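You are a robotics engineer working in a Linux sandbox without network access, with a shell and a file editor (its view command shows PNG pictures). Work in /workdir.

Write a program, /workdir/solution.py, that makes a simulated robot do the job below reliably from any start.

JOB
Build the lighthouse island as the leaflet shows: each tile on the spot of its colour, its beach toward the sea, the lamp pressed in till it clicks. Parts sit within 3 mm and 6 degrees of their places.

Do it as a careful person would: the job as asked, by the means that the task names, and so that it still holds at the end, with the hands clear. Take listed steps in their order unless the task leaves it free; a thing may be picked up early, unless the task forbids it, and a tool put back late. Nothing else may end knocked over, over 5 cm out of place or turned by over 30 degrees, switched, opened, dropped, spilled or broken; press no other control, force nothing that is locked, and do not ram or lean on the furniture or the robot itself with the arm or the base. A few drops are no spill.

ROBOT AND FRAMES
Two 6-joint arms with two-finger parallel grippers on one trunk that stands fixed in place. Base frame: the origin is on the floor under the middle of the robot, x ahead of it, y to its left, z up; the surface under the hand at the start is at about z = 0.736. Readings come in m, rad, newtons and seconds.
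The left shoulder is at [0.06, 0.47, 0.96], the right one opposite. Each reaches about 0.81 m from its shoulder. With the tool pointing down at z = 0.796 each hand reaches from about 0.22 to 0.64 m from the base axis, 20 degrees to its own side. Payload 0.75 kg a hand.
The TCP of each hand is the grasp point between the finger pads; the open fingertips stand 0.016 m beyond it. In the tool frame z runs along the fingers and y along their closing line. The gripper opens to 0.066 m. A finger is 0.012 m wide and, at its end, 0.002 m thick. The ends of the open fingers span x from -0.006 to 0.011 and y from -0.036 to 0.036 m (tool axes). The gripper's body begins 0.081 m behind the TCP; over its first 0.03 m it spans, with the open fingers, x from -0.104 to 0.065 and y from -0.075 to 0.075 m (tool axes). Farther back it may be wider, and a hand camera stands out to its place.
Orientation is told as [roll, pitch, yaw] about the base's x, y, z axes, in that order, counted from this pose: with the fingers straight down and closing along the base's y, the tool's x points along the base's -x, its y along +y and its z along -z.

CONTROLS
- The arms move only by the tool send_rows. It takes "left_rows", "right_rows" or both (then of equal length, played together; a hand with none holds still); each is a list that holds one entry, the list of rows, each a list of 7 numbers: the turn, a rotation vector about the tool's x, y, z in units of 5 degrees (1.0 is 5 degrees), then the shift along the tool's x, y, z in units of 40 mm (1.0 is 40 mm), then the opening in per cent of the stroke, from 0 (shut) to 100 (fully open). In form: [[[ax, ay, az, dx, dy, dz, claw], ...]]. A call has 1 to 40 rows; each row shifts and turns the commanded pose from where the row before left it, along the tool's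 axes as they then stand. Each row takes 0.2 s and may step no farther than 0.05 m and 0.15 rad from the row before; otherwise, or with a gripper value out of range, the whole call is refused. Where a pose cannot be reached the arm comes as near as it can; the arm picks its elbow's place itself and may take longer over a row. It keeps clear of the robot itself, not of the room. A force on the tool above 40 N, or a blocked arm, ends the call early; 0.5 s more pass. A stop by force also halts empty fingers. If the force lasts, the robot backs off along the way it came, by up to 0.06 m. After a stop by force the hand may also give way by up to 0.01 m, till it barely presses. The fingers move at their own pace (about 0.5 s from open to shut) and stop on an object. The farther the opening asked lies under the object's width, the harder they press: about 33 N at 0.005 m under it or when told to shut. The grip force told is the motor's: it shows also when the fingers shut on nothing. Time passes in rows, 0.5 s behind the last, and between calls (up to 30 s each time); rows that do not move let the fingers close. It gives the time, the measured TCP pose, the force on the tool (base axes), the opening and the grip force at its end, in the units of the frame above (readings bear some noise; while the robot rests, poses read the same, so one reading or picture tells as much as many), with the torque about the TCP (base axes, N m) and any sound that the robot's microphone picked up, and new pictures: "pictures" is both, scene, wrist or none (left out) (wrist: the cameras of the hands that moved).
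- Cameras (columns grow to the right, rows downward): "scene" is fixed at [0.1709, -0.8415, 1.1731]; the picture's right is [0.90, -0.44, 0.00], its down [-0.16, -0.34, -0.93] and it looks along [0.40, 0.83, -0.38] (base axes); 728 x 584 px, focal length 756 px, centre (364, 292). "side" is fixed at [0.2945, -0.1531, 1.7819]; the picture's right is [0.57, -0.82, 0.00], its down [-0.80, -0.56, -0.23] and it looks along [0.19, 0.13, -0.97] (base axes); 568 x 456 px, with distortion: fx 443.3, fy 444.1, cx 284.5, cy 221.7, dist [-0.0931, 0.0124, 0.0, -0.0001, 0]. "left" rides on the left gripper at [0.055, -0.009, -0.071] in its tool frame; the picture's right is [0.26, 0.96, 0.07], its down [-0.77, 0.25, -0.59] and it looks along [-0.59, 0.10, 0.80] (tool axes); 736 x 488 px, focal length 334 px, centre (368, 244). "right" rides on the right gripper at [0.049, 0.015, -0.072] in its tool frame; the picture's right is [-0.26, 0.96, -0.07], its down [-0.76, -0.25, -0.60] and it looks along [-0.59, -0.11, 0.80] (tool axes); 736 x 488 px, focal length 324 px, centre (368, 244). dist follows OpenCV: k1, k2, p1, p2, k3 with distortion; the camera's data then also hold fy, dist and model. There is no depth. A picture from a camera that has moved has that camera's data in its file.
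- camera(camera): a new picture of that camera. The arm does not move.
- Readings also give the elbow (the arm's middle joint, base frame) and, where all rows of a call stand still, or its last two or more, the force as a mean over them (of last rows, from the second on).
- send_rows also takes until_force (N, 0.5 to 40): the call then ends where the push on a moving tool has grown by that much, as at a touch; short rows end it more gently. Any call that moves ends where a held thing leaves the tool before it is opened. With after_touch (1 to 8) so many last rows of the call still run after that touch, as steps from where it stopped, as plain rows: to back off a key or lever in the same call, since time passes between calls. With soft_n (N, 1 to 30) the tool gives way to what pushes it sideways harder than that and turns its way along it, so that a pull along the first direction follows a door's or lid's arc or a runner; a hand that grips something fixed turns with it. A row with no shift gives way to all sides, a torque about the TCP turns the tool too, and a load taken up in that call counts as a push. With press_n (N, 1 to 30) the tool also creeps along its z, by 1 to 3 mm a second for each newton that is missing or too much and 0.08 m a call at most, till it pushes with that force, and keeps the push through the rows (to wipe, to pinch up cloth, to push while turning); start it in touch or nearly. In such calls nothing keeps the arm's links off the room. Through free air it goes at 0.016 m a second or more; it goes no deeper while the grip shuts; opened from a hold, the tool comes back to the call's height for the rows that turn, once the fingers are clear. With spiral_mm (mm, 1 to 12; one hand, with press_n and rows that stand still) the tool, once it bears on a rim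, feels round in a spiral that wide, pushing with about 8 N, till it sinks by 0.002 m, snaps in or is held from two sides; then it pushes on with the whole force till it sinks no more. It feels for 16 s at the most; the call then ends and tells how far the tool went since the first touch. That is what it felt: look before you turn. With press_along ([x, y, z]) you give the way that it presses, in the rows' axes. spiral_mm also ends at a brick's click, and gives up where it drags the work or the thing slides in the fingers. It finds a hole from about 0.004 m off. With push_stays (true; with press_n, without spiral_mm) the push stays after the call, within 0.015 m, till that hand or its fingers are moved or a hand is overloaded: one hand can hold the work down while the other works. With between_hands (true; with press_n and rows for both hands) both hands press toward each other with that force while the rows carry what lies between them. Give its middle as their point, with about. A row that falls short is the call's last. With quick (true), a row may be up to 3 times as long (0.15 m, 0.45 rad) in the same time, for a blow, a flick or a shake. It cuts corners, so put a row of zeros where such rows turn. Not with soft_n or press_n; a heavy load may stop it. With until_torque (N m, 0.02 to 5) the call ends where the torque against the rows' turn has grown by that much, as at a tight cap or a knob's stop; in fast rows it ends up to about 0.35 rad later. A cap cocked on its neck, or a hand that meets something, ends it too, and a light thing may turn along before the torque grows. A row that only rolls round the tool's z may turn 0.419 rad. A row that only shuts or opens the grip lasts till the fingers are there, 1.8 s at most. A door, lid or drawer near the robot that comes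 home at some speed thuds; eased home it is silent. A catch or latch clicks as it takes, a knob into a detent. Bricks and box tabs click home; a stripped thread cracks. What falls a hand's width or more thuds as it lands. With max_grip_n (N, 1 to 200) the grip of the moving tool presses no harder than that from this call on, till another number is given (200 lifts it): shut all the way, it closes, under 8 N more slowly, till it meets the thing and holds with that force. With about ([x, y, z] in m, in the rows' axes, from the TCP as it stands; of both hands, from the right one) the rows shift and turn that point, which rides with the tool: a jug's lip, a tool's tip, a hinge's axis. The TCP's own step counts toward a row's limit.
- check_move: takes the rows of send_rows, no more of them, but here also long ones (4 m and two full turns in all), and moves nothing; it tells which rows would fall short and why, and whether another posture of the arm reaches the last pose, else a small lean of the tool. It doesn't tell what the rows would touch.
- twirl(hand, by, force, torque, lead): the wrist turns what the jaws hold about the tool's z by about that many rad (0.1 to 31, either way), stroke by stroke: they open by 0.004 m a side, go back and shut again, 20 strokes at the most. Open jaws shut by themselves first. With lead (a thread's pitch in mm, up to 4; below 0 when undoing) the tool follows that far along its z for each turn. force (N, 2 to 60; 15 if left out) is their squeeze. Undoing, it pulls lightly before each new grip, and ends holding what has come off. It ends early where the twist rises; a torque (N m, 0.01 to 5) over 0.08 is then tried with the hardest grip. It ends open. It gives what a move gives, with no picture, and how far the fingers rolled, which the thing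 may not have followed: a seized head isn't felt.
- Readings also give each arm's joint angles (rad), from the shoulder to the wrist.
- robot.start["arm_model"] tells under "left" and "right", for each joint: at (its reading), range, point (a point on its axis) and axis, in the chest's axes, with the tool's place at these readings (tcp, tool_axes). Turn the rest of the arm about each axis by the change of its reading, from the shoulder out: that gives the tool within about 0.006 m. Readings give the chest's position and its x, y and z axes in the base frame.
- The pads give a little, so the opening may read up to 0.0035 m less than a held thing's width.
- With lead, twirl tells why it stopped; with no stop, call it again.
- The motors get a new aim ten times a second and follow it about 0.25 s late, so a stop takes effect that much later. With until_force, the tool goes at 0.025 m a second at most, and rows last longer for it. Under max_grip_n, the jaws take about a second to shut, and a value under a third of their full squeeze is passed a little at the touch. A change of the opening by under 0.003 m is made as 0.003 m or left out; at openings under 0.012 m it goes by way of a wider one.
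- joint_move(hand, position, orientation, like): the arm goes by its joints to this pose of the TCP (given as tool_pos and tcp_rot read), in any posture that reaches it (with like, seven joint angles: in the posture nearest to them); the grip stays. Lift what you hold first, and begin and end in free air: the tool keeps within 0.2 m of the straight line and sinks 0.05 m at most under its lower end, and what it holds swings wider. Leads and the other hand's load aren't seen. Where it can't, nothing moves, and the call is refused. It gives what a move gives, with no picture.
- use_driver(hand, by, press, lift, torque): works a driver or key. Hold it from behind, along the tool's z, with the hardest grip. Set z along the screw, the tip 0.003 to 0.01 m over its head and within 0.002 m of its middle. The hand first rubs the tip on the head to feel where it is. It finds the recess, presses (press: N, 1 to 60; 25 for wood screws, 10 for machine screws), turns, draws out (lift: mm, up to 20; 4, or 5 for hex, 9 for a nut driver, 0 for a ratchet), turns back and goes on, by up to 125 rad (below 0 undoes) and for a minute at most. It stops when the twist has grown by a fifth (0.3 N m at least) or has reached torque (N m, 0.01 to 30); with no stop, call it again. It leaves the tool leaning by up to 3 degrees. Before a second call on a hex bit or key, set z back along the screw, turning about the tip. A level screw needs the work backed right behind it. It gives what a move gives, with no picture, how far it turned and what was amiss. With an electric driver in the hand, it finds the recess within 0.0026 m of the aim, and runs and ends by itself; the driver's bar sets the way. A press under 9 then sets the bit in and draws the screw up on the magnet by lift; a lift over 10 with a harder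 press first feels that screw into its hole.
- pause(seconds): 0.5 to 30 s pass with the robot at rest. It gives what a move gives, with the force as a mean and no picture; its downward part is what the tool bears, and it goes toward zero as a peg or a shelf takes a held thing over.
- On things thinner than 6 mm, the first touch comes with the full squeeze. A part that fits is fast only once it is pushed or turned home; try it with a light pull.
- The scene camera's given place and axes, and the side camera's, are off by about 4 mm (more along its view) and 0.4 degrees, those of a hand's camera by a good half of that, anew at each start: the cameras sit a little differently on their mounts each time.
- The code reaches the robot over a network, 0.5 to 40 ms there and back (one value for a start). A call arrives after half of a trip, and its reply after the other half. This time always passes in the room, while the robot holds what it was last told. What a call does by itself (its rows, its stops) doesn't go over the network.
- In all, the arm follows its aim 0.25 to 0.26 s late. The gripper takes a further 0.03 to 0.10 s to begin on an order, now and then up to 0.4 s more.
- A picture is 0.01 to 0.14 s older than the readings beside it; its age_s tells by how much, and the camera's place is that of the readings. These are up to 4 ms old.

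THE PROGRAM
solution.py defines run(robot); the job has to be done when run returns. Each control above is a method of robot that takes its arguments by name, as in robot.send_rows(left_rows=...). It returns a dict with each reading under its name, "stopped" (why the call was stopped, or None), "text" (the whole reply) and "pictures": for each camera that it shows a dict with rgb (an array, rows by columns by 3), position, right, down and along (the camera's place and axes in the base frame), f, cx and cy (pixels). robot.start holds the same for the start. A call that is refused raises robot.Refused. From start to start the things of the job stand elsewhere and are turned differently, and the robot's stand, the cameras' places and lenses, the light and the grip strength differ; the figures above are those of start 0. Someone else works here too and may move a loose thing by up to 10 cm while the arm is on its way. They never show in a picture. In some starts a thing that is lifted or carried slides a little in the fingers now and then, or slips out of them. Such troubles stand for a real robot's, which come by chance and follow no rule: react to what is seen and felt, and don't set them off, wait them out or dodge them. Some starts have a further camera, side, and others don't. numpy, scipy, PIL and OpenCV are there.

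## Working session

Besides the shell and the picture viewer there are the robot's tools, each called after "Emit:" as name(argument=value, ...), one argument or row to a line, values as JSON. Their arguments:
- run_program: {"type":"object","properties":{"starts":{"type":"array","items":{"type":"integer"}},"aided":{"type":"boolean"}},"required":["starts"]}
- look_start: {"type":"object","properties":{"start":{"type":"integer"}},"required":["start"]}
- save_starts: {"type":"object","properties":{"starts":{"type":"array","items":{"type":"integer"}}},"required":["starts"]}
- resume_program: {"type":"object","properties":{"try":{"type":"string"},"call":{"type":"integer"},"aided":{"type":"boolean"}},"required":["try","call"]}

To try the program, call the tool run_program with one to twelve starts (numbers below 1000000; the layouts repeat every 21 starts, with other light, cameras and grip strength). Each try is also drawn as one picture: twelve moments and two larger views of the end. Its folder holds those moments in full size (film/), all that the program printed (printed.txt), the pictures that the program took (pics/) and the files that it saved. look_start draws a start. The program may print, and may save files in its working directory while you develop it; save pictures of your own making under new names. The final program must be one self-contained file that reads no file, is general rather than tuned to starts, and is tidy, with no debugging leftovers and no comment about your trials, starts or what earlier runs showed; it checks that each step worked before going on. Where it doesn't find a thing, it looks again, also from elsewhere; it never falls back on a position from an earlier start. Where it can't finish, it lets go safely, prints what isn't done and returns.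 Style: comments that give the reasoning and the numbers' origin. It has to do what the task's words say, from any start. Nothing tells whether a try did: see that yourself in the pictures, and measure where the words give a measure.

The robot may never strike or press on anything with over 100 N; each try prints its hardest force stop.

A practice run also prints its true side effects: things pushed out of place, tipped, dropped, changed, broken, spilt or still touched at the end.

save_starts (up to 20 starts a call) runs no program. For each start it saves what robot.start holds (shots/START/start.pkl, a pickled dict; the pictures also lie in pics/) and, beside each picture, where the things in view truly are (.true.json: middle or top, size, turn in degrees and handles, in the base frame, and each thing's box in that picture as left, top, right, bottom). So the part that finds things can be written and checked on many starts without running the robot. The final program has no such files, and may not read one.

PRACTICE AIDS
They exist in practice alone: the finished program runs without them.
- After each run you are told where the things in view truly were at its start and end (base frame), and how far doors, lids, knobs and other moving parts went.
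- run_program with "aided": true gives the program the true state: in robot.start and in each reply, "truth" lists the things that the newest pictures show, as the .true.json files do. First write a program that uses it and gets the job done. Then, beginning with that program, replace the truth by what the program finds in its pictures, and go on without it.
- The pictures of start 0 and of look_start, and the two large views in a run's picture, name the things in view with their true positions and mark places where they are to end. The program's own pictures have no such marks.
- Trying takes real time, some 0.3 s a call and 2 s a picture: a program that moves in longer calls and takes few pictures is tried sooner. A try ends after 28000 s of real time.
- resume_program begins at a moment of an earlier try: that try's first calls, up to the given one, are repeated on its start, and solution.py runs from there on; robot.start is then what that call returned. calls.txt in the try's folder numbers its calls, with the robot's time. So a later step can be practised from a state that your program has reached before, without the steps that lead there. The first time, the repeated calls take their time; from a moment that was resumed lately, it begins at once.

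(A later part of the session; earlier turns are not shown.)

```bash
cd /workdir && cat src/40_arm.py
```

```text
# -------------------------------------------------------------------------------- arms

# Link lengths as robot.start["arm_model"] gives them.
UPPER_ARM, FOREARM, HAND = np.array([0.05955, 0.0, 0.3]), 0.3, 0.1997
FLANGE = np.array([[0.0, 0, 1], [0, 1, 0], [-1, 0, 0]])
STROKE, SPARE = 0.066, 0.012  # to take a part, the fingers open by SPARE more than its width
# Cross-sections of a finger in the tool's frame (mm): z, least x, greatest x, thickness.
FINGER = ((15.8, -1.3, 8.8, 1.3), (-22, -10, 21, 19), (-32, -12, 28, 25), (-55, -20, 32, 30))
# Friction and sag make each joint trail its aim.  These leads, for rising and for falling
# angles, are measured ones; each arm refines them as it goes.
LEADS = np.array([[2, -5, 1, 4, 0, 5], [-2, -38, -13, -4, -8, -5]]) * 0.001
FAST, SLOW = 0.028, 0.004  # metres a row, on average


def forward(joints):
    """The tool's pose from the shoulder, and each joint's axis and a point on it."""
    axes, at, lines = np.eye(3), np.zeros(3), []
    links = ((2, 0), (1, UPPER_ARM), (1, FOREARM * heading(0)), (0, 0), (1, 0), (0, HAND * heading(0)))
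    for angle, (axis, link) in zip(joints - np.array([0, 0, np.pi / 2, 0, 0, 0]), links):
        lines.append((axes[:, axis], at))
        axes = axes @ (rx, ry, rz)[axis](angle)
        at = at + axes @ (link * np.ones(3))
    return frame(at, axes @ FLANGE), np.array(lines)


def backward(tool):
    """The joint angles for a tool's pose from the shoulder, elbow up and wrist bent down."""
    wrist = tool[:3, 3] - HAND * tool[:3, 2]
    upper, crank = norm(UPPER_ARM), np.arctan2(UPPER_ARM[0], UPPER_ARM[2])
    bend = np.arccos(np.clip((wrist @ wrist - upper ** 2 - FOREARM ** 2) / (2 * upper * FOREARM), -1, 1))
    shoulder = (np.arctan2(norm(wrist[:2]), wrist[2]) - crank
                - np.arctan2(FOREARM * np.sin(bend), upper + FOREARM * np.cos(bend)))
    m = (rz(bearing(wrist)) @ ry(shoulder + bend + crank - np.pi / 2)).T @ tool[:3, :3] @ FLANGE.T
    return np.array([bearing(wrist), shoulder, bend + crank, np.arctan2(m[1, 0], -m[2, 0]),
                     np.arccos(np.clip(m[0, 0], -1, 1)), np.arctan2(m[0, 1], m[0, 2])])


def hand_points(opening):
    """Points on the fingers, the camera and the front of the gripper's body (tool frame)."""
    sections = np.array(FINGER)[::-1]
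    points = [(x, y, -81) for x in np.linspace(-104, 65, 11) for y in np.linspace(-75, 75, 9)]
    points += [(x, y, -62) for x in (45, 65) for y in (-25, 0, 25)]
    for z in (15.8, 10, 3, -5, -15, -25, -40, -55):
        least, most, thick = (np.interp(z, sections[:, 0], column) for column in sections.T[1:])
        points += [(x, side * (opening / MM / 2 + y), z) for side in (1, -1)
                   for x in (least, (least + most) / 2, most) for y in (0, thick)]
    return np.array(points) * MM


class Arm:
    """One arm with its camera.  Poses going in and out are true ones, as far as is known."""

    def __init__(self, robot, side):
        self.robot, self.side = robot, side
        self.sign = 1 if side == 'left' else -1
        self.mirror = np.array([-self.sign, 1, 1, -self.sign, 1, -self.sign])
        self.root = np.array([0.06, 0.47 * self.sign, 0.96])  # the shoulder, as told
        self.leads = LEADS.copy()
        self.claw, self.clicked = 100.0, False
        self.read(robot.start)
        self.command = self.aim = None  # the pose and joint angles last ordered; set by jump
        camera = robot.start['pictures'][side]
        axes = Rotation.from_matrix(np.array([camera[k] for k in ('right', 'down', 'along')]).T)
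        self.bracket = inv(self.as_read(self.joints)) @ frame(camera['position'], axes.as_matrix())
        self.correct(np.zeros(15))

    # -- what is where

    def correct(self, errors):
        """Takes on errors of the joints' zeros (6), the camera's mount (6) and the shoulder (3)."""
        self.errors, self.offsets = errors, errors[:6]
        self.mount = about(self.bracket[:3, 3], turn(errors[9:12]), errors[6:9]) @ self.bracket
        self.shoulder = self.root + errors[12:15]

    def as_read(self, joints):
        return frame(self.root) @ forward(joints)[0]

    def tool_at(self, joints):
        return frame(self.shoulder) @ forward(joints + self.offsets)[0]

    def joints_for(self, tool):
        return backward(frame(-self.shoulder) @ tool) - self.offsets

    @property
    def tool(self):
        return self.tool_at(self.joints)

    def levers(self, point):
        """How a point that rides with the tool moves with each joint (3 x 6)."""
        axes, centres = forward(self.joints + self.offsets)[1].transpose(1, 0, 2)
        return np.cross(axes, point - self.shoulder - centres).T

    def strain(self, tool):
        """0 for an easy pose, growing toward the joints' limits, and infinite beyond."""
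        q = self.joints_for(tool)
        spin = self.course(tool)[5] - q[0]
        # A straight wrist is a singular one, so its bend counts as a limit too.
        room = np.array([(1.16 - q[1]) * 2, q[2] - 0.5, q[4] - 0.25, 2.05 - q[4],
                         1.3 - abs(q[3]), 2.85 - abs(q[5]), 2.85 - abs(spin)])
        return np.exp(-room / 0.12).sum() if room.min() > 0 else np.inf

    def read(self, reply):
        # The tool's place is told more finely than the joints' angles, so these come from it.
        axes = Rotation.from_euler('xyz', reply[self.side + '_tcp_rot']).as_matrix() @ DOWN
        self.joints = backward(frame(reply[self.side + '_tool_pos'] - self.root, axes))
        self.opening = reply[self.side + '_grip_width']
        self.force = np.array(reply.get(self.side + '_mean force', reply[self.side + '_wrist_force']))
        self.clicked |= 'click' in reply['text']

    def look(self):
        reply = self.send([], pictures='wrist')
        picture = Picture(reply['pictures'][self.side], self.joints, self.opening)
        picture.pose = self.mount
        for side in (1, -1):  # the fingers are masked, with 2 to 3 mm to spare
            rings = [[(x, side * (self.opening / MM / 2 + y), z + 1.5)
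                      for x in (least - 2.5, most + 2.5) for y in (-1.5, thick + 2.5)]
                     for z, least, most, thick in FINGER]
            for a, b in zip(rings, rings[1:]):
                hull = cv2.convexHull(picture.project(np.array(a + b) * MM).astype(np.int32))
                cv2.fillConvexPoly(picture.free, hull, 0)
        return self.situate(picture)

    def situate(self, picture):
        picture.pose = self.tool_at(picture.joints) @ self.mount
        return picture

    # -- motion

    def jump(self, tool):
        """Moves by the joints, through free air.  This also makes the ordered pose known."""
        aim = self.joints_for(tool)
        command = self.as_read(aim)
        angles = Rotation.from_matrix(command[:3, :3] @ DOWN).as_euler('xyz')
        reply = self.robot.joint_move(hand=self.side, position=command[:3, 3].tolist(),
                                      orientation=angles.tolist(),
                                      like=np.insert(aim * self.mirror, 2, 0).tolist())
        self.aim, self.command = aim, command
        self.take(reply)

    def take(self, reply):
        self.read(reply)
        trouble = reply['stopped'] or next((key for key in reply if 'out of reach' in key), None)
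        if trouble:  # the robot then goes on from where it stands
            self.aim, self.command = self.joints, self.as_read(self.joints)
            raise Setback('the %s arm stopped: %s' % (self.side, trouble))

    def send(self, aims, rest=1, **options):
        """Runs through joint aims as rows, and rests so that the arm has caught up."""
        rows = []
        for aim in aims:
            goal = self.as_read(aim)
            step = inv(self.command) @ goal
            swing = Rotation.from_matrix(step[:3, :3]).as_rotvec()
            pieces = int(max(norm(step[:3, 3]) / 0.049, norm(swing) / 0.148)) + 1
            for i in range(pieces):
                shift = turn(-swing * i / pieces) @ step[:3, 3] / pieces
                rows.append([*(swing / pieces / (5 * DEG)).tolist(), *(shift / 0.04).tolist(), self.claw])
            self.aim, self.command = aim, goal
        rows += [[0.0] * 6 + [self.claw]] * rest
        for i in range(0, len(rows), 40):
            reply = self.robot.send_rows(**{self.side + '_rows': [rows[i:i + 40]]}, **options)
            self.take(reply)
        return reply

    def grip(self, opening, **options):
        claw = float(min(100 * opening / STROKE, 100))
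        if claw != self.claw:
            self.claw = claw
            self.send([], rest=4, **options)  # the fingers may begin 0.5 s late

    def course(self, tool):
        """A pose as wrist x and y, height, lean (2) and yaw.  Ways that are straight in these
        stay within reach, and turn the hand the way round that its last joint allows."""
        wrist, lean = tool[:3, 3] - HAND * tool[:3, 2], shortest_turn(-UP, tool[:3, 2])
        outward = bearing(wrist - self.shoulder)
        yaw = outward + wrap(yaw_of(turn(-lean) @ tool[:3, :3] @ DOWN) - outward)
        return np.array([wrist[0], wrist[1], tool[2, 3], lean[0], lean[1], yaw])

    def between(self, start, goal, shares):
        a, b = self.course(start), self.course(goal)
        for share in shares:
            x, y, z, lean_x, lean_y, yaw = a + (b - a) * share
            axes = turn([lean_x, lean_y, 0]) @ rz(yaw) @ DOWN
            yield frame((x + HAND * axes[0, 2], y + HAND * axes[1, 2], z), axes)

    def glide(self, *goals, pace=FAST):
        """Moves through poses, each joint's aim leading by as much as that joint trails."""
        start, expected, aims, run = self.tool, self.joints, [self.aim], np.zeros(6)
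        for goal in goals:
            swing = norm((self.course(goal) - self.course(start))[3:])
            rows = int(max(norm(goal[:3, 3] - start[:3, 3]) / pace, swing / 0.1)) + 3
            for tool in self.between(start, goal, np.sin(np.linspace(0, np.pi / 2, rows + 1)[1:]) ** 2):
                joints = self.joints_for(tool)
                change = np.where(abs(joints - expected) > 0.001, joints - expected, 0)
                run = np.where(change * run < 0, 0, run) + change
                expected = expected + change
                aims.append(np.where(run == 0, aims[-1], joints + np.where(run > 0, *self.leads)))
            start = goal
        self.send(aims[1:], rest=2)
        surprise = (self.aim - self.joints - self.leads).clip(-0.01, 0.01)
        self.leads += 0.3 * surprise * np.array([run > 0.015, run < -0.015])

    def nudge(self, change):
        """Turns single joints a little; one that sticks is urged on further each time."""
        fresh, urged = self.joints + change + np.where(change > 0, *self.leads), self.aim + 0.5 * change + 0.001 * np.sign(change)
        self.send([np.where((fresh - urged) * change > 0, fresh, urged)], rest=2)

    def miss(self, goal, point):
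        """How far a point of the tool is beside the shoulder's arc through its goal, how high
        over the goal, and by how much the tool has still to yaw."""
        tool = self.tool
        gap, arc = apply(goal, point) - apply(tool, point), self.levers(apply(tool, point))[:, 1]
        return gap - arc * gap[2] / arc[2], -gap[2], yaw_of(goal @ inv(tool))

    def over(self, goal, point, height):
        """The pose from which the shoulder alone lowers a point of the tool onto its goal."""
        arc = self.levers(apply(goal, point))[:, 1]
        return frame(arc * height / arc[2]) @ goal

    def poise(self, goal, point, heights, tolerance):
        """Brings a point of the tool onto that arc, between two heights over its goal.

        Elbow and wrist stick and then slip by a millimetre or two, so this may take some
        tries.  The shoulder is left alone if it can be: it trails far and unevenly.
        """
        for _ in range(8):
            side, height, yaw = self.miss(goal, point)
            level = heights[0] <= height <= heights[1]
            if norm(side) < tolerance and level and abs(yaw) < 0.8 * DEG:
                return
            tool = self.tool
            levers, change = self.levers(apply(tool, point)), np.zeros(6)
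            change[5] = yaw / tool[2, 2] * (abs(yaw) > 0.6 * DEG)
            wanted = apply(self.over(goal, point, np.mean(heights)), point) - apply(tool, point) - levers @ change
            by_wrist = np.linalg.solve(levers[:, [0, 1, 4]], wanted)
            pitch = (self.joints - self.joints_for(goal))[[1, 2, 4]].sum() + by_wrist[1:].sum()
            helper = 4 if abs(pitch) < 1.3 * DEG else 2
            change[[0, 1, helper]] = np.linalg.solve(levers[:, [0, 1, helper]], wanted)
            outward, across = (side @ rz(self.joints[0]))[:2]
            change[0] *= abs(across) > 0.6 * tolerance
            change[helper] *= abs(outward) > 0.7 * tolerance
            height += levers[2, helper] * change[helper]
            change[1] = (np.mean(heights) - height) / levers[2, 1] * (not heights[0] <= height <= heights[1])
            self.nudge(change)

    def eased(self):
        """Aims in the middle of the joints' friction, where none is about to slip."""
        middle = self.joints + self.leads.mean(0)
        return np.clip(self.aim, middle - 0.002, middle + 0.002)

    def sink(self, point, depth):
        """Lowers a point of the tool by the shoulder alone; the other joints stay stuck."""
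        aim = self.eased()
        aim[1] = (max(self.aim[1], self.joints[1] + self.leads[0, 1])
                  - depth / self.levers(apply(self.tool, point))[2, 1])
        self.send([(self.aim + aim) / 2, aim], rest=2)

    def push(self, depth):
        """Moves the aim straight down; against something firm each mm makes about 1.4 N."""
        self.send([self.aim + self.joints_for(raised(self.tool, -depth)) - self.joints], rest=2)
```

```bash
cd /workdir && cat src/50_survey.py src/60_bench.py
```

```text
# ------------------------------------------------------- finding the board and the trays

TABLE = 0.736  # as told, to a centimetre: good enough to aim the first looks
TRAY_FLOOR, TRAY_RIM = 5 * MM, 20 * MM
GOOD_BOARD = 0.42  # a true fit finds 0.5 to 0.8 of the board's edges, a false one under 0.3


def leaning(azimuth, tilt):
    """The axes of a tool that faces an azimuth and whose fingers are tilted up that way."""
    return rz(azimuth) @ ry(-tilt) @ DOWN


def viewpoint(arm, point, distance, azimuth, tilt):
    """A tool pose that shows a point 17 degrees off the fingers' way, where they hide nothing."""
    axes = leaning(azimuth, tilt)
    sight = ry(-17 * DEG) @ UP
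    return frame(point - axes @ (distance * sight + arm.mount[:3, 3]), axes)


def telling_views(arm, point):
    """Six views of a point from postures as unlike each other as can be."""
    outward, views = bearing(point - arm.shoulder), []
    for azimuth, tilt, distance in product(range(-150, 151, 30), range(-10, 41, 10), (0.21, 0.3)):
        tool = viewpoint(arm, point, distance, outward + azimuth * DEG, tilt * DEG)
        x, _, z = apply(tool, hand_points(STROKE)).T
        # The hand stays over the parts, short of the leaflet, and off the robot's trunk.
        if arm.strain(tool) < 0.7 and z.min() > point[2] + 0.1 and 0.2 < x.min() < x.max() < point[0] + 0.12:
            views.append(tool)
    weights = np.array([2, 2, 2, 1, 1, 0.7])  # the big joints move the camera most
    postures = np.array([arm.joints_for(tool) for tool in views]) * weights
    gaps, chosen = norm(postures - arm.joints * weights, axis=1), []
    for _ in range(6):
        chosen.append(gaps.argmax())
        gaps = np.minimum(gaps, norm(postures - postures[chosen[-1]], axis=1))
    return [views[i] for i in sorted(chosen, key=lambda i: postures[i, 5])]


def views_round(arm, centre, twist):
    """Four views that between them show 0.2 m all round a point on the table."""
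    views = []
    for azimuth, back in ((75, 0.09), (0, -0.03), (-75, 0.09), (0, 0.16)):
        azimuth = azimuth * DEG * arm.sign + twist
        at = centre - back * heading(azimuth) + 0.17 * UP
        at[0] = np.clip(at[0], 0.3, 0.56)  # between the robot's trunk and the leaflet
        away = (at - arm.shoulder) * (1, 1, 0)
        views.append(frame(at - unit(away) * max(norm(away) - 0.53, 0), leaning(azimuth, 0)))
    return views


def find_board(picture, table=TABLE):
    """The board's pose in one picture, at nominal scale and up to a half turn; or None."""
    step, half = 2.5 * MM, 56
    plane = flat_grid(0.45, step) + (0.45, 0, table + SEA_TOP * MM)
    rows, columns, shown = picture.index(plane)
    tones = picture.tones[rows, columns]
    blue = (tones[:, 1] < -0.25) & (tones[:, 2] < -0.1)  # the sea has about -0.8 and -0.5
    side = int(np.sqrt(len(plane)))
    top_view = (np.where(blue, 1, -1) * shown).reshape(side, side).astype('f4')
    centres = np.array([np.zeros(3)] + [PITCH * heading(a) for a in CELL_ANGLES])
    guesses = []
    for yaw in np.arange(0, 180, 4) * DEG:
        for zoom in (0.88, 0.96, 1.04, 1.12):
            local = flat_grid(half * step, step) @ rz(yaw) / zoom / MM
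            pattern = np.where((abs(local[:, :2]) < SEA_HALF).all(1), 1.0, -1.0)
            pattern[norm(local[:, None] - centres, axis=2).min(1) < 15] = -3  # the spots
            scores = cv2.matchTemplate(top_view, (pattern + 1).reshape(2 * half + 1, -1).astype('f4'),
                                       cv2.TM_CCORR)
            _, score, _, (column, row) = cv2.minMaxLoc(scores)
            at = plane[(row + half) * side + column + half]
            guesses.append((score, picture.eye + (at - picture.eye) / zoom - SEA_TOP * MM * UP, yaw))
    shape = Shape(board_mesh(['white'] * 6))
    best, best_quality = None, GOOD_BOARD
    for _, at, yaw in sorted(guesses, key=lambda guess: -guess[0])[:4]:
        pose = frame(at, rz(yaw))
        motion, quality = fit([picture], [(shape, pose)], [], slack(20, 20, 5, 5), (12, 9, 7, 5, 3, 2))
        if quality > best_quality:
            best, best_quality = motion @ pose, quality
        if quality > 1.25 * GOOD_BOARD:
            break
    return best


def read_spots(pictures, board, scale):
    """Names the colours of the six outer spots."""
    places = apply(board, np.array([PITCH * heading(a) + SEA_TOP * UP for a in CELL_ANGLES]) * MM * scale)
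    total, count = np.zeros((6, 3)), np.zeros((6, 1))
    for picture in pictures:
        rows, columns, shown = picture.index(places[:, None] + flat_grid(6 * MM, 3 * MM))
        total += (picture.tones[rows, columns] * shown[..., None]).sum(1)
        count += shown.sum(1, keepdims=True)
    seen, known = total / np.maximum(count, 1), tone([PAINT[name] for name in SHORE])
    gaps = (seen - seen.mean(0))[:, None] - (known - known.mean(0))  # without the colour cast
    return [SHORE[i] for i in linear_sum_assignment((gaps ** 2).sum(2))[1]]


def camera_shift(arm, pictures):
    """How far the camera sits from its stated place, judged by the open fingertips."""
    views = []
    for picture in pictures:
        view = copy(picture)
        view.pose, view.free = arm.bracket, np.zeros_like(picture.free)
        for side in (1, -1):  # 70 pixels round a tip take in just its plain, wedge-shaped end
            x, y = view.project(np.array([4 * MM, side * picture.opening / 2, 15 * MM]))
            cv2.circle(view.free, (int(x), int(y)), 70, 1, -1)
        views.append(view)
    fingers = Shape(finger_mesh(pictures[0].opening))
    fingers.creases[:] = False  # black on black: only the silhouette shows
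    return -fit(views, [(fingers, np.eye(4))], [], slack(3, 3, 1e-3, 1e-3), (22, 15, 10, 6, 3, 2))[0][:3, 3]


def calibrate(arm, sightings, board, scale, first):
    """Finds the arm's errors that make all (picture, board's pose from the camera) agree.

    The first arm also settles where the board lies; the second arm's shoulder is placed to
    suit, so that both work in one frame.  Returns the board's pose and the kit's scale.
    """
    pictures = [picture for picture, _ in sightings]
    marks = flat_grid(0.06, 0.06)
    # Unknowns: the arm's 15 errors, the board's shift and yaw, the scale.  Their spreads follow
    # the task's figures: joints some degrees, camera some mm, sizes some percent.
    shoulder, place = (1e-5, 0.1) if first else (0.02, 1e-5)
    spread = np.array([0.02] * 3 + [0.06] * 3 + [0.4 * MM] * 3 + [0.2 * DEG] * 3 + [shoulder] * 3
                      + [place] * 4 + [0.1 if first else 0.002])
    usual = np.r_[np.zeros(6), camera_shift(arm, pictures), np.zeros(10), scale]

    def unpack(x):
        values = usual + spread * x
        arm.correct(values[:15])
        return frame(values[15:18]) @ board @ frame(axes=rz(values[18])), values[19]

    def misfits(x):
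        pose, size = unpack(x)
        gaps = [apply(arm.situate(picture).pose, apply(seen, marks) * size) - apply(pose, marks * size)
                for picture, seen in sightings]
        return np.r_[np.ravel(gaps) / MM, x]

    solution = least_squares(misfits, np.zeros(20), loss='soft_l1', f_scale=1.5)
    if np.median(abs(misfits(solution.x)[:-20])) > 1:  # they agree to some tenths of a mm
        raise Setback('the %s hand\'s views of the board disagree' % arm.side)
    return unpack(solution.x)


def find_tray(pictures, inside, board):
    """The pose and half size of the square of straight edges round the given points."""
    step, sizes = 2 * MM, np.arange(125, 158)  # a tray is 0.28 m wide, give or take a tenth
    middle = np.r_[(inside.min(0) + inside.max(0))[:2] / 2, board[1][2, 3]]
    across, along = np.arange(-0.26, 0.26, step), np.linspace(-0.11, 0.11, 45)
    low = np.arange(len(across) - sizes[-1])[:, None]
    best = (-1, None, None)
    for yaw in np.arange(-45, 45, 1.0) * DEG:
        pairs = []
        for out, way in (rz(yaw).T[[0, 1]], rz(yaw).T[[1, 0]]):
            points = middle + (TRAY_RIM - 3 * MM) * UP + across[:, None, None] * out + along[:, None] * way
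            beside = (abs(apply(inv(board[1]), points)) > board[0].points.max(0) + 8 * MM).any(2)
            strength, seen = 0, 25  # a line barely in view can't score high
            for picture in pictures:
                x, y = np.moveaxis(unit(picture.project(points + MM * way) - picture.project(points)), -1, 0)
                rows, columns, shown = picture.index(points)
                field = picture.field[rows, columns, :2] * (shown & beside)[..., None]
                strength = strength + (field[..., 0] * (y * y - x * x) - field[..., 1] * 2 * x * y).sum(1)
                seen = seen + shown.sum(1)
            profile = np.convolve(strength / seen, np.ones(5) / 5, 'same')  # a rim is 10 mm wide
            profile = np.sqrt(profile.clip(0))  # four fair rims beat one strong edge
            spots = (inside - middle) @ out
            pairs.append((profile[low] + profile[low + sizes])
                         * (across[low] < spots.min()) * (across[low + sizes] > spots.max()))
        totals = np.max(pairs, 1).sum(0)
        if totals.max() > best[0]:
            half = sizes[totals.argmax()] * step / 2
            corner = across[np.argmax(pairs, 1)[:, totals.argmax()]]
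            best = (totals.max(), frame(middle + rz(yaw)[:, :2] @ (corner + half), rz(yaw)), half)
    return best[1:]


# ------------------------------------------------------------ what is where on the table

TRUNK = 0.165  # no point of a hand is let nearer to the robot than this x
SEEN = 0.28  # the likeness from which on a part counts as found
TILTS = np.arange(0, 41, 5) * DEG

# The tool's pose in the part's frame, the part's width there, by how much the part is spun
# against its seat, and where it is first to be set down for a new grip (or None).
Plan = namedtuple('Plan', 'cost grasp width spin stopover')


def grasp_at(point, azimuth, tilt):
    """The tool's pose with the middle of the fingertips' ends at a point.  A tilted hand
    takes it nearer the pads' lower edge, so that it stands across more of the pads."""
    return frame(point, leaning(azimuth, tilt)) @ frame(-MM * np.array([3.8 + 6 * np.sin(tilt), 0, 15.8]))


class Relief:
    """A map of heights, for judging how near a hand comes to things."""

    STEP, CORNER, SIZE, LAYERS = 2 * MM, np.array([0.0, -0.8]), (800, 500), 8

    def __init__(self, table, trays, things):
        self.heights = np.full(self.SIZE, table, 'f4')
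        square = np.array([(1, 1, 0), (1, -1, 0), (-1, -1, 0), (-1, 1, 0)])
        for pose, half in trays:
            # Other things stand beside the trays, the highest being a box.
            self.draw(apply(pose, square * 0.3 + (0, np.sign(pose[1, 3]) * (half + 0.325), 0)), table + 0.12)
            self.draw(apply(pose, square * (half + 4 * MM)), table + TRAY_RIM)
            self.draw(apply(pose, square * (half - 5 * MM)), table + TRAY_FLOOR)
        ground = self.heights.copy()
        triangles = np.vstack([apply(pose, shape.triangles) for shape, pose in things])
        for triangle in triangles[triangles[..., 2].max(1).argsort()]:
            self.draw(triangle, triangle[:, 2].max())
        self.heights = np.maximum(self.heights, ground)
        self.layers = np.dstack([
            cv2.dilate(self.heights, cv2.getStructuringElement(cv2.MORPH_ELLIPSE, (2 * n + 1,) * 2))
            for n in range(self.LAYERS)])

    def cells(self, points):
        return np.rint((points[..., :2] - self.CORNER) / self.STEP).astype(np.int32)

    def draw(self, corners, height):
        cv2.fillConvexPoly(self.heights, self.cells(corners), float(height))

    def around(self, points):
        """The greatest heights within 0, 2, ... 14 mm of each point."""
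        x, y = np.moveaxis(self.cells(points), -1, 0)
        return self.layers[y.clip(0, self.SIZE[0] - 1), x.clip(0, self.SIZE[1] - 1)]

    def gap(self, points):
        """How far the points are from anything beside them, up to 16 mm; 0 if one is inside."""
        return (self.around(points) < points[..., 2:]).sum(-1).min() * self.STEP


class Bench:
    """All that has been found out about the table, the board and the parts."""

    def __init__(self, board, scale, spots):
        self.board, self.table, self.mm, self.spots = board, board[2, 3], scale * MM, spots
        self.shapes = {name: Shape(kind.mesh, scale) for name, kind in KINDS.items()}
        self.shapes['board'] = Shape(board_mesh(spots), scale)
        self.trays = []
        self.loose = {}  # poses of the parts that lie about
        self.built = {'board': np.eye(4)}  # poses on the board

    def pose(self, name):
        return self.board @ self.built[name] if name in self.built else self.loose[name]

    def things(self, names):
        return [(self.shapes[name], self.pose(name)) for name in names]

    def all_but(self, *names):
        return self.things(name for name in (*self.built, *self.loose) if name not in names)

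    def relief(self, *without):
        return Relief(self.table, self.trays, self.all_but(*without))

    def seat(self, name):
        if name in SHORE:
            outward = CELL_ANGLES[self.spots.index(name)]
            return self.board @ frame((PITCH * heading(outward) + SEA_TOP * UP) * self.mm, rz(outward + np.pi / 2))
        return self.pose(KINDS[name].base) @ frame(np.array(KINDS[name].seat) * self.mm)

    # -- seeing

    def see_island(self, picture, others=()):
        """Fits the board with all that is built.  It may lean a little, as the arm errs."""
        self.board = frame((*self.board[:2, 3], self.table), rz(yaw_of(self.board)))
        motion, quality = track(picture, self.things(self.built), others, slack(4, 2, 0.3, 2),
                                flat_grid(12 * MM, MM))
        if quality > GOOD_BOARD:
            self.board = motion @ self.board
        return quality > GOOD_BOARD

    def find_island(self, pictures):
        """Seeks the board up to 0.12 m and 45 degrees from where it was."""
        shape = self.shapes['board']
        poses = [spun(self.board, angle * DEG) for angle in range(-45, 46, 2)]
        known = self.board
        for self.board in scan(pictures, shape, poses, flat_grid(0.12, 3 * MM), 3):
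            if any([self.see_island(picture) for picture in pictures]):
                return True
        self.board = known
        return False

    def see_part(self, picture, name, prior):
        """Fits a loose part near where it was; tells whether it is still there."""
        shape, pose = self.shapes[name], self.loose[name]
        motion, quality = track(picture, [(shape, pose)], self.all_but(name), prior, flat_grid(10 * MM, MM))
        there = likeness([picture], (shape, motion @ pose), quality) > SEEN
        if there:
            self.loose[name] = motion @ pose
        return there

    def find_parts(self, pictures, names, centre):
        """Seeks parts within 0.2 m of a point, on whatever is there to stand on."""
        shifts = flat_grid(0.2, 3 * MM)
        shifts[:, 2] = (self.relief(*self.loose).around(centre + shifts)[:, 0] - centre[2]
                        if len(self.trays) == 2 else TRAY_FLOOR)
        found = []
        for name in names:
            shape, period = self.shapes[name], KINDS[name].period
            # A shore tile is first sought by its six sides, then turned all the way round.
            yaws = range(0, 60 if name in SHORE else period or 1, 15)
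            for pose in scan(pictures, shape, [frame(centre, rz(yaw * DEG)) for yaw in yaws], shifts, 5):
                if name in SHORE:
                    pose, = scan(pictures, shape, [spun(pose, yaw * DEG) for yaw in range(0, 360, 12)],
                                 flat_grid(8 * MM, 2 * MM), 1)
                motion, quality = fit(pictures, [(shape, pose)], [], slack(5, 1, 0.3, 10), (5, 3, 2))
                found.append((likeness(pictures, (shape, motion @ pose), quality), name, motion @ pose))
        taken = {}
        for score, name, pose in sorted(found, key=lambda candidate: -candidate[0]):
            if score > SEEN and name not in taken and all(
                    norm(pose[:2, 3] - other[:2, 3]) > 15 * MM for other in taken.values()):
                taken[name] = pose
        self.loose.update(taken)
        return [name for name in names if name not in taken]

    # -- planning

    @staticmethod
    def awkwardness(arm, tool, hand, relief):
        """About 0 for an easy pose with room round the hand, 1 for a poor one, or infinite."""
        strain = arm.strain(tool)
        points = apply(tool, hand)
        if strain == np.inf or points[:, 0].min() < TRUNK:
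            return np.inf
        gap = relief.gap(points + MM * UP)
        return strain + arm.strain(raised(tool, 0.07)) + (4 * np.exp(-gap / (3 * MM)) if gap else 20)

    def grasp_costs(self, arm, name, pose, relief):
        """The awkwardness of each grasp of a part at a pose, by azimuth and tilt."""
        kind, costs = KINDS[name], []
        for azimuth, width in kind.widths.items():
            hand = hand_points(min(width * self.mm + SPARE, STROKE))
            costs.append([self.awkwardness(arm, pose @ grasp_at(np.array(kind.nip) * self.mm, azimuth * DEG, tilt),
                                           hand, relief) for tilt in TILTS])
        # Under a broad part held upright, the hand's camera would see nothing of the tower.
        best_tilt = 25 * DEG if name in ('wide', 'red', 'slim', 'gallery', 'lantern', 'roof') else 10 * DEG
        return np.array(costs) + (TILTS - best_tilt) ** 2

    def join(self, name, start_costs, end_costs):
        """The best grasp that serves at both ends of a carry."""
        kind = KINDS[name]
        azimuths = np.array(list(kind.widths))
        spins = azimuths - azimuths[:, None]
        totals = start_costs[:, None] + end_costs
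        totals[spins % (kind.period or 1) != 0] = np.inf
        i, j, k = np.unravel_index(totals.argmin(), totals.shape)
        return Plan(totals.min(), grasp_at(np.array(kind.nip) * self.mm, azimuths[i] * DEG, TILTS[k]),
                    kind.widths[azimuths[i]] * self.mm, spins[i, j] * DEG, None)

    def free_spot(self, arm, relief):
        """A level place in easy reach, with room for a part and the fingers."""
        spots = flat_grid(0.15, 0.01) + (0.4, 0.28 * arm.sign, 0)
        heights = relief.around(spots[:, None] + flat_grid(0.036, 0.012))
        spots[:, 2] = heights.min((1, 2))
        uneven = np.ptp(heights, axis=(1, 2)) > MM
        return spots[(uneven + norm(spots[:, :2] - (0.44, 0.26 * arm.sign), axis=1)).argmin()]

    def plan(self, arm, name, stopovers=True):
        """How to bring a part to its seat.  Far out the hand must lean, and then it can't
        turn much: such a part is set down nearer by, partly turned, and gripped anew."""
        relief = self.relief(name)
        start, end = (self.grasp_costs(arm, name, pose, relief) for pose in (self.loose[name], self.seat(name)))
        best, detour = self.join(name, start, end), 1.0
        if stopovers and best.cost > start.min() + end.min() + detour:
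            spot = self.free_spot(arm, relief)
            for yaw in range(0, KINDS[name].period or 1, 30):
                stopover = frame(spot, rz(yaw * DEG))
                there = self.grasp_costs(arm, name, stopover, relief)
                first = self.join(name, start, there)
                cost = first.cost + self.join(name, there, end).cost + detour
                if cost < best.cost:
                    best = first._replace(cost=cost, stopover=stopover)
        return best

    def best_pull(self):
        """The shift that brings the board near the robot without running it into a tray."""
        corners = np.array(SEA_HALF + (0,)) * self.mm * [(1, 1, 0), (1, -1, 0), (-1, -1, 0), (-1, 1, 0)]
        outline = apply(self.board, np.linspace(corners, np.roll(corners, 1, 0), 40).reshape(-1, 3))

        def rub(shift):
            points = outline + np.linspace(0, 1, 25)[:, None, None] * shift
            return max(half + 8 * MM - abs(apply(inv(pose), points)[..., :2]).max(2).min()
                       for pose, half in self.trays)

        # The table begins at x = 0.17.  The left hand has the outer cells to reach, the right
        # hand only the middle, so a little to the left is best.
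        furthest, at_first = min(0.19 - outline[:, 0].min(), 0), max(rub(np.zeros(3)), 0)
        shifts = [np.array([x, y, 0]) for x in np.linspace(furthest, 0, 15) for y in np.arange(-30, 31) * 4 * MM]
        return min(shifts, key=lambda shift: shift[0] + 0.5 * abs(self.board[1, 3] + shift[1] - 0.03)
                   + 8 * max(rub(shift) - at_first, 0))

    def rib_grasp(self, arm, shift):
        """A pinch on a rib ahead of the board's middle, behind which the board trails straight."""
        relief, hand, choices = self.relief(), hand_points(SPARE + 3 * MM), [(np.inf, None)]
        empty = Relief(self.table, self.trays, self.things(self.loose))
        for cell, side, along in product(CELL_ANGLES, CELL_ANGLES, (-7, 0, 7)):
            point = (PITCH * heading(cell) + rz(side) @ (PITCH / 2, along, 0)) * self.mm
            askew = norm(shortest_turn(self.board[:3, :3] @ point, shift))
            for facing, tilt in product((-1, 1), TILTS if askew < 20 * DEG else ()):
                grasp = grasp_at(point + (SEA_TOP + 1.5) * self.mm * UP, side + facing * np.pi / 2, tilt)
                cost = (self.awkwardness(arm, raised(self.board @ grasp, 8 * MM), hand, relief)
                        + self.awkwardness(arm, frame(shift) @ self.board @ grasp, hand, empty))
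                choices.append((cost + 5 * askew + tilt ** 2 - 5 * norm(point), grasp))
        return min(choices, key=lambda choice: choice[0])
```

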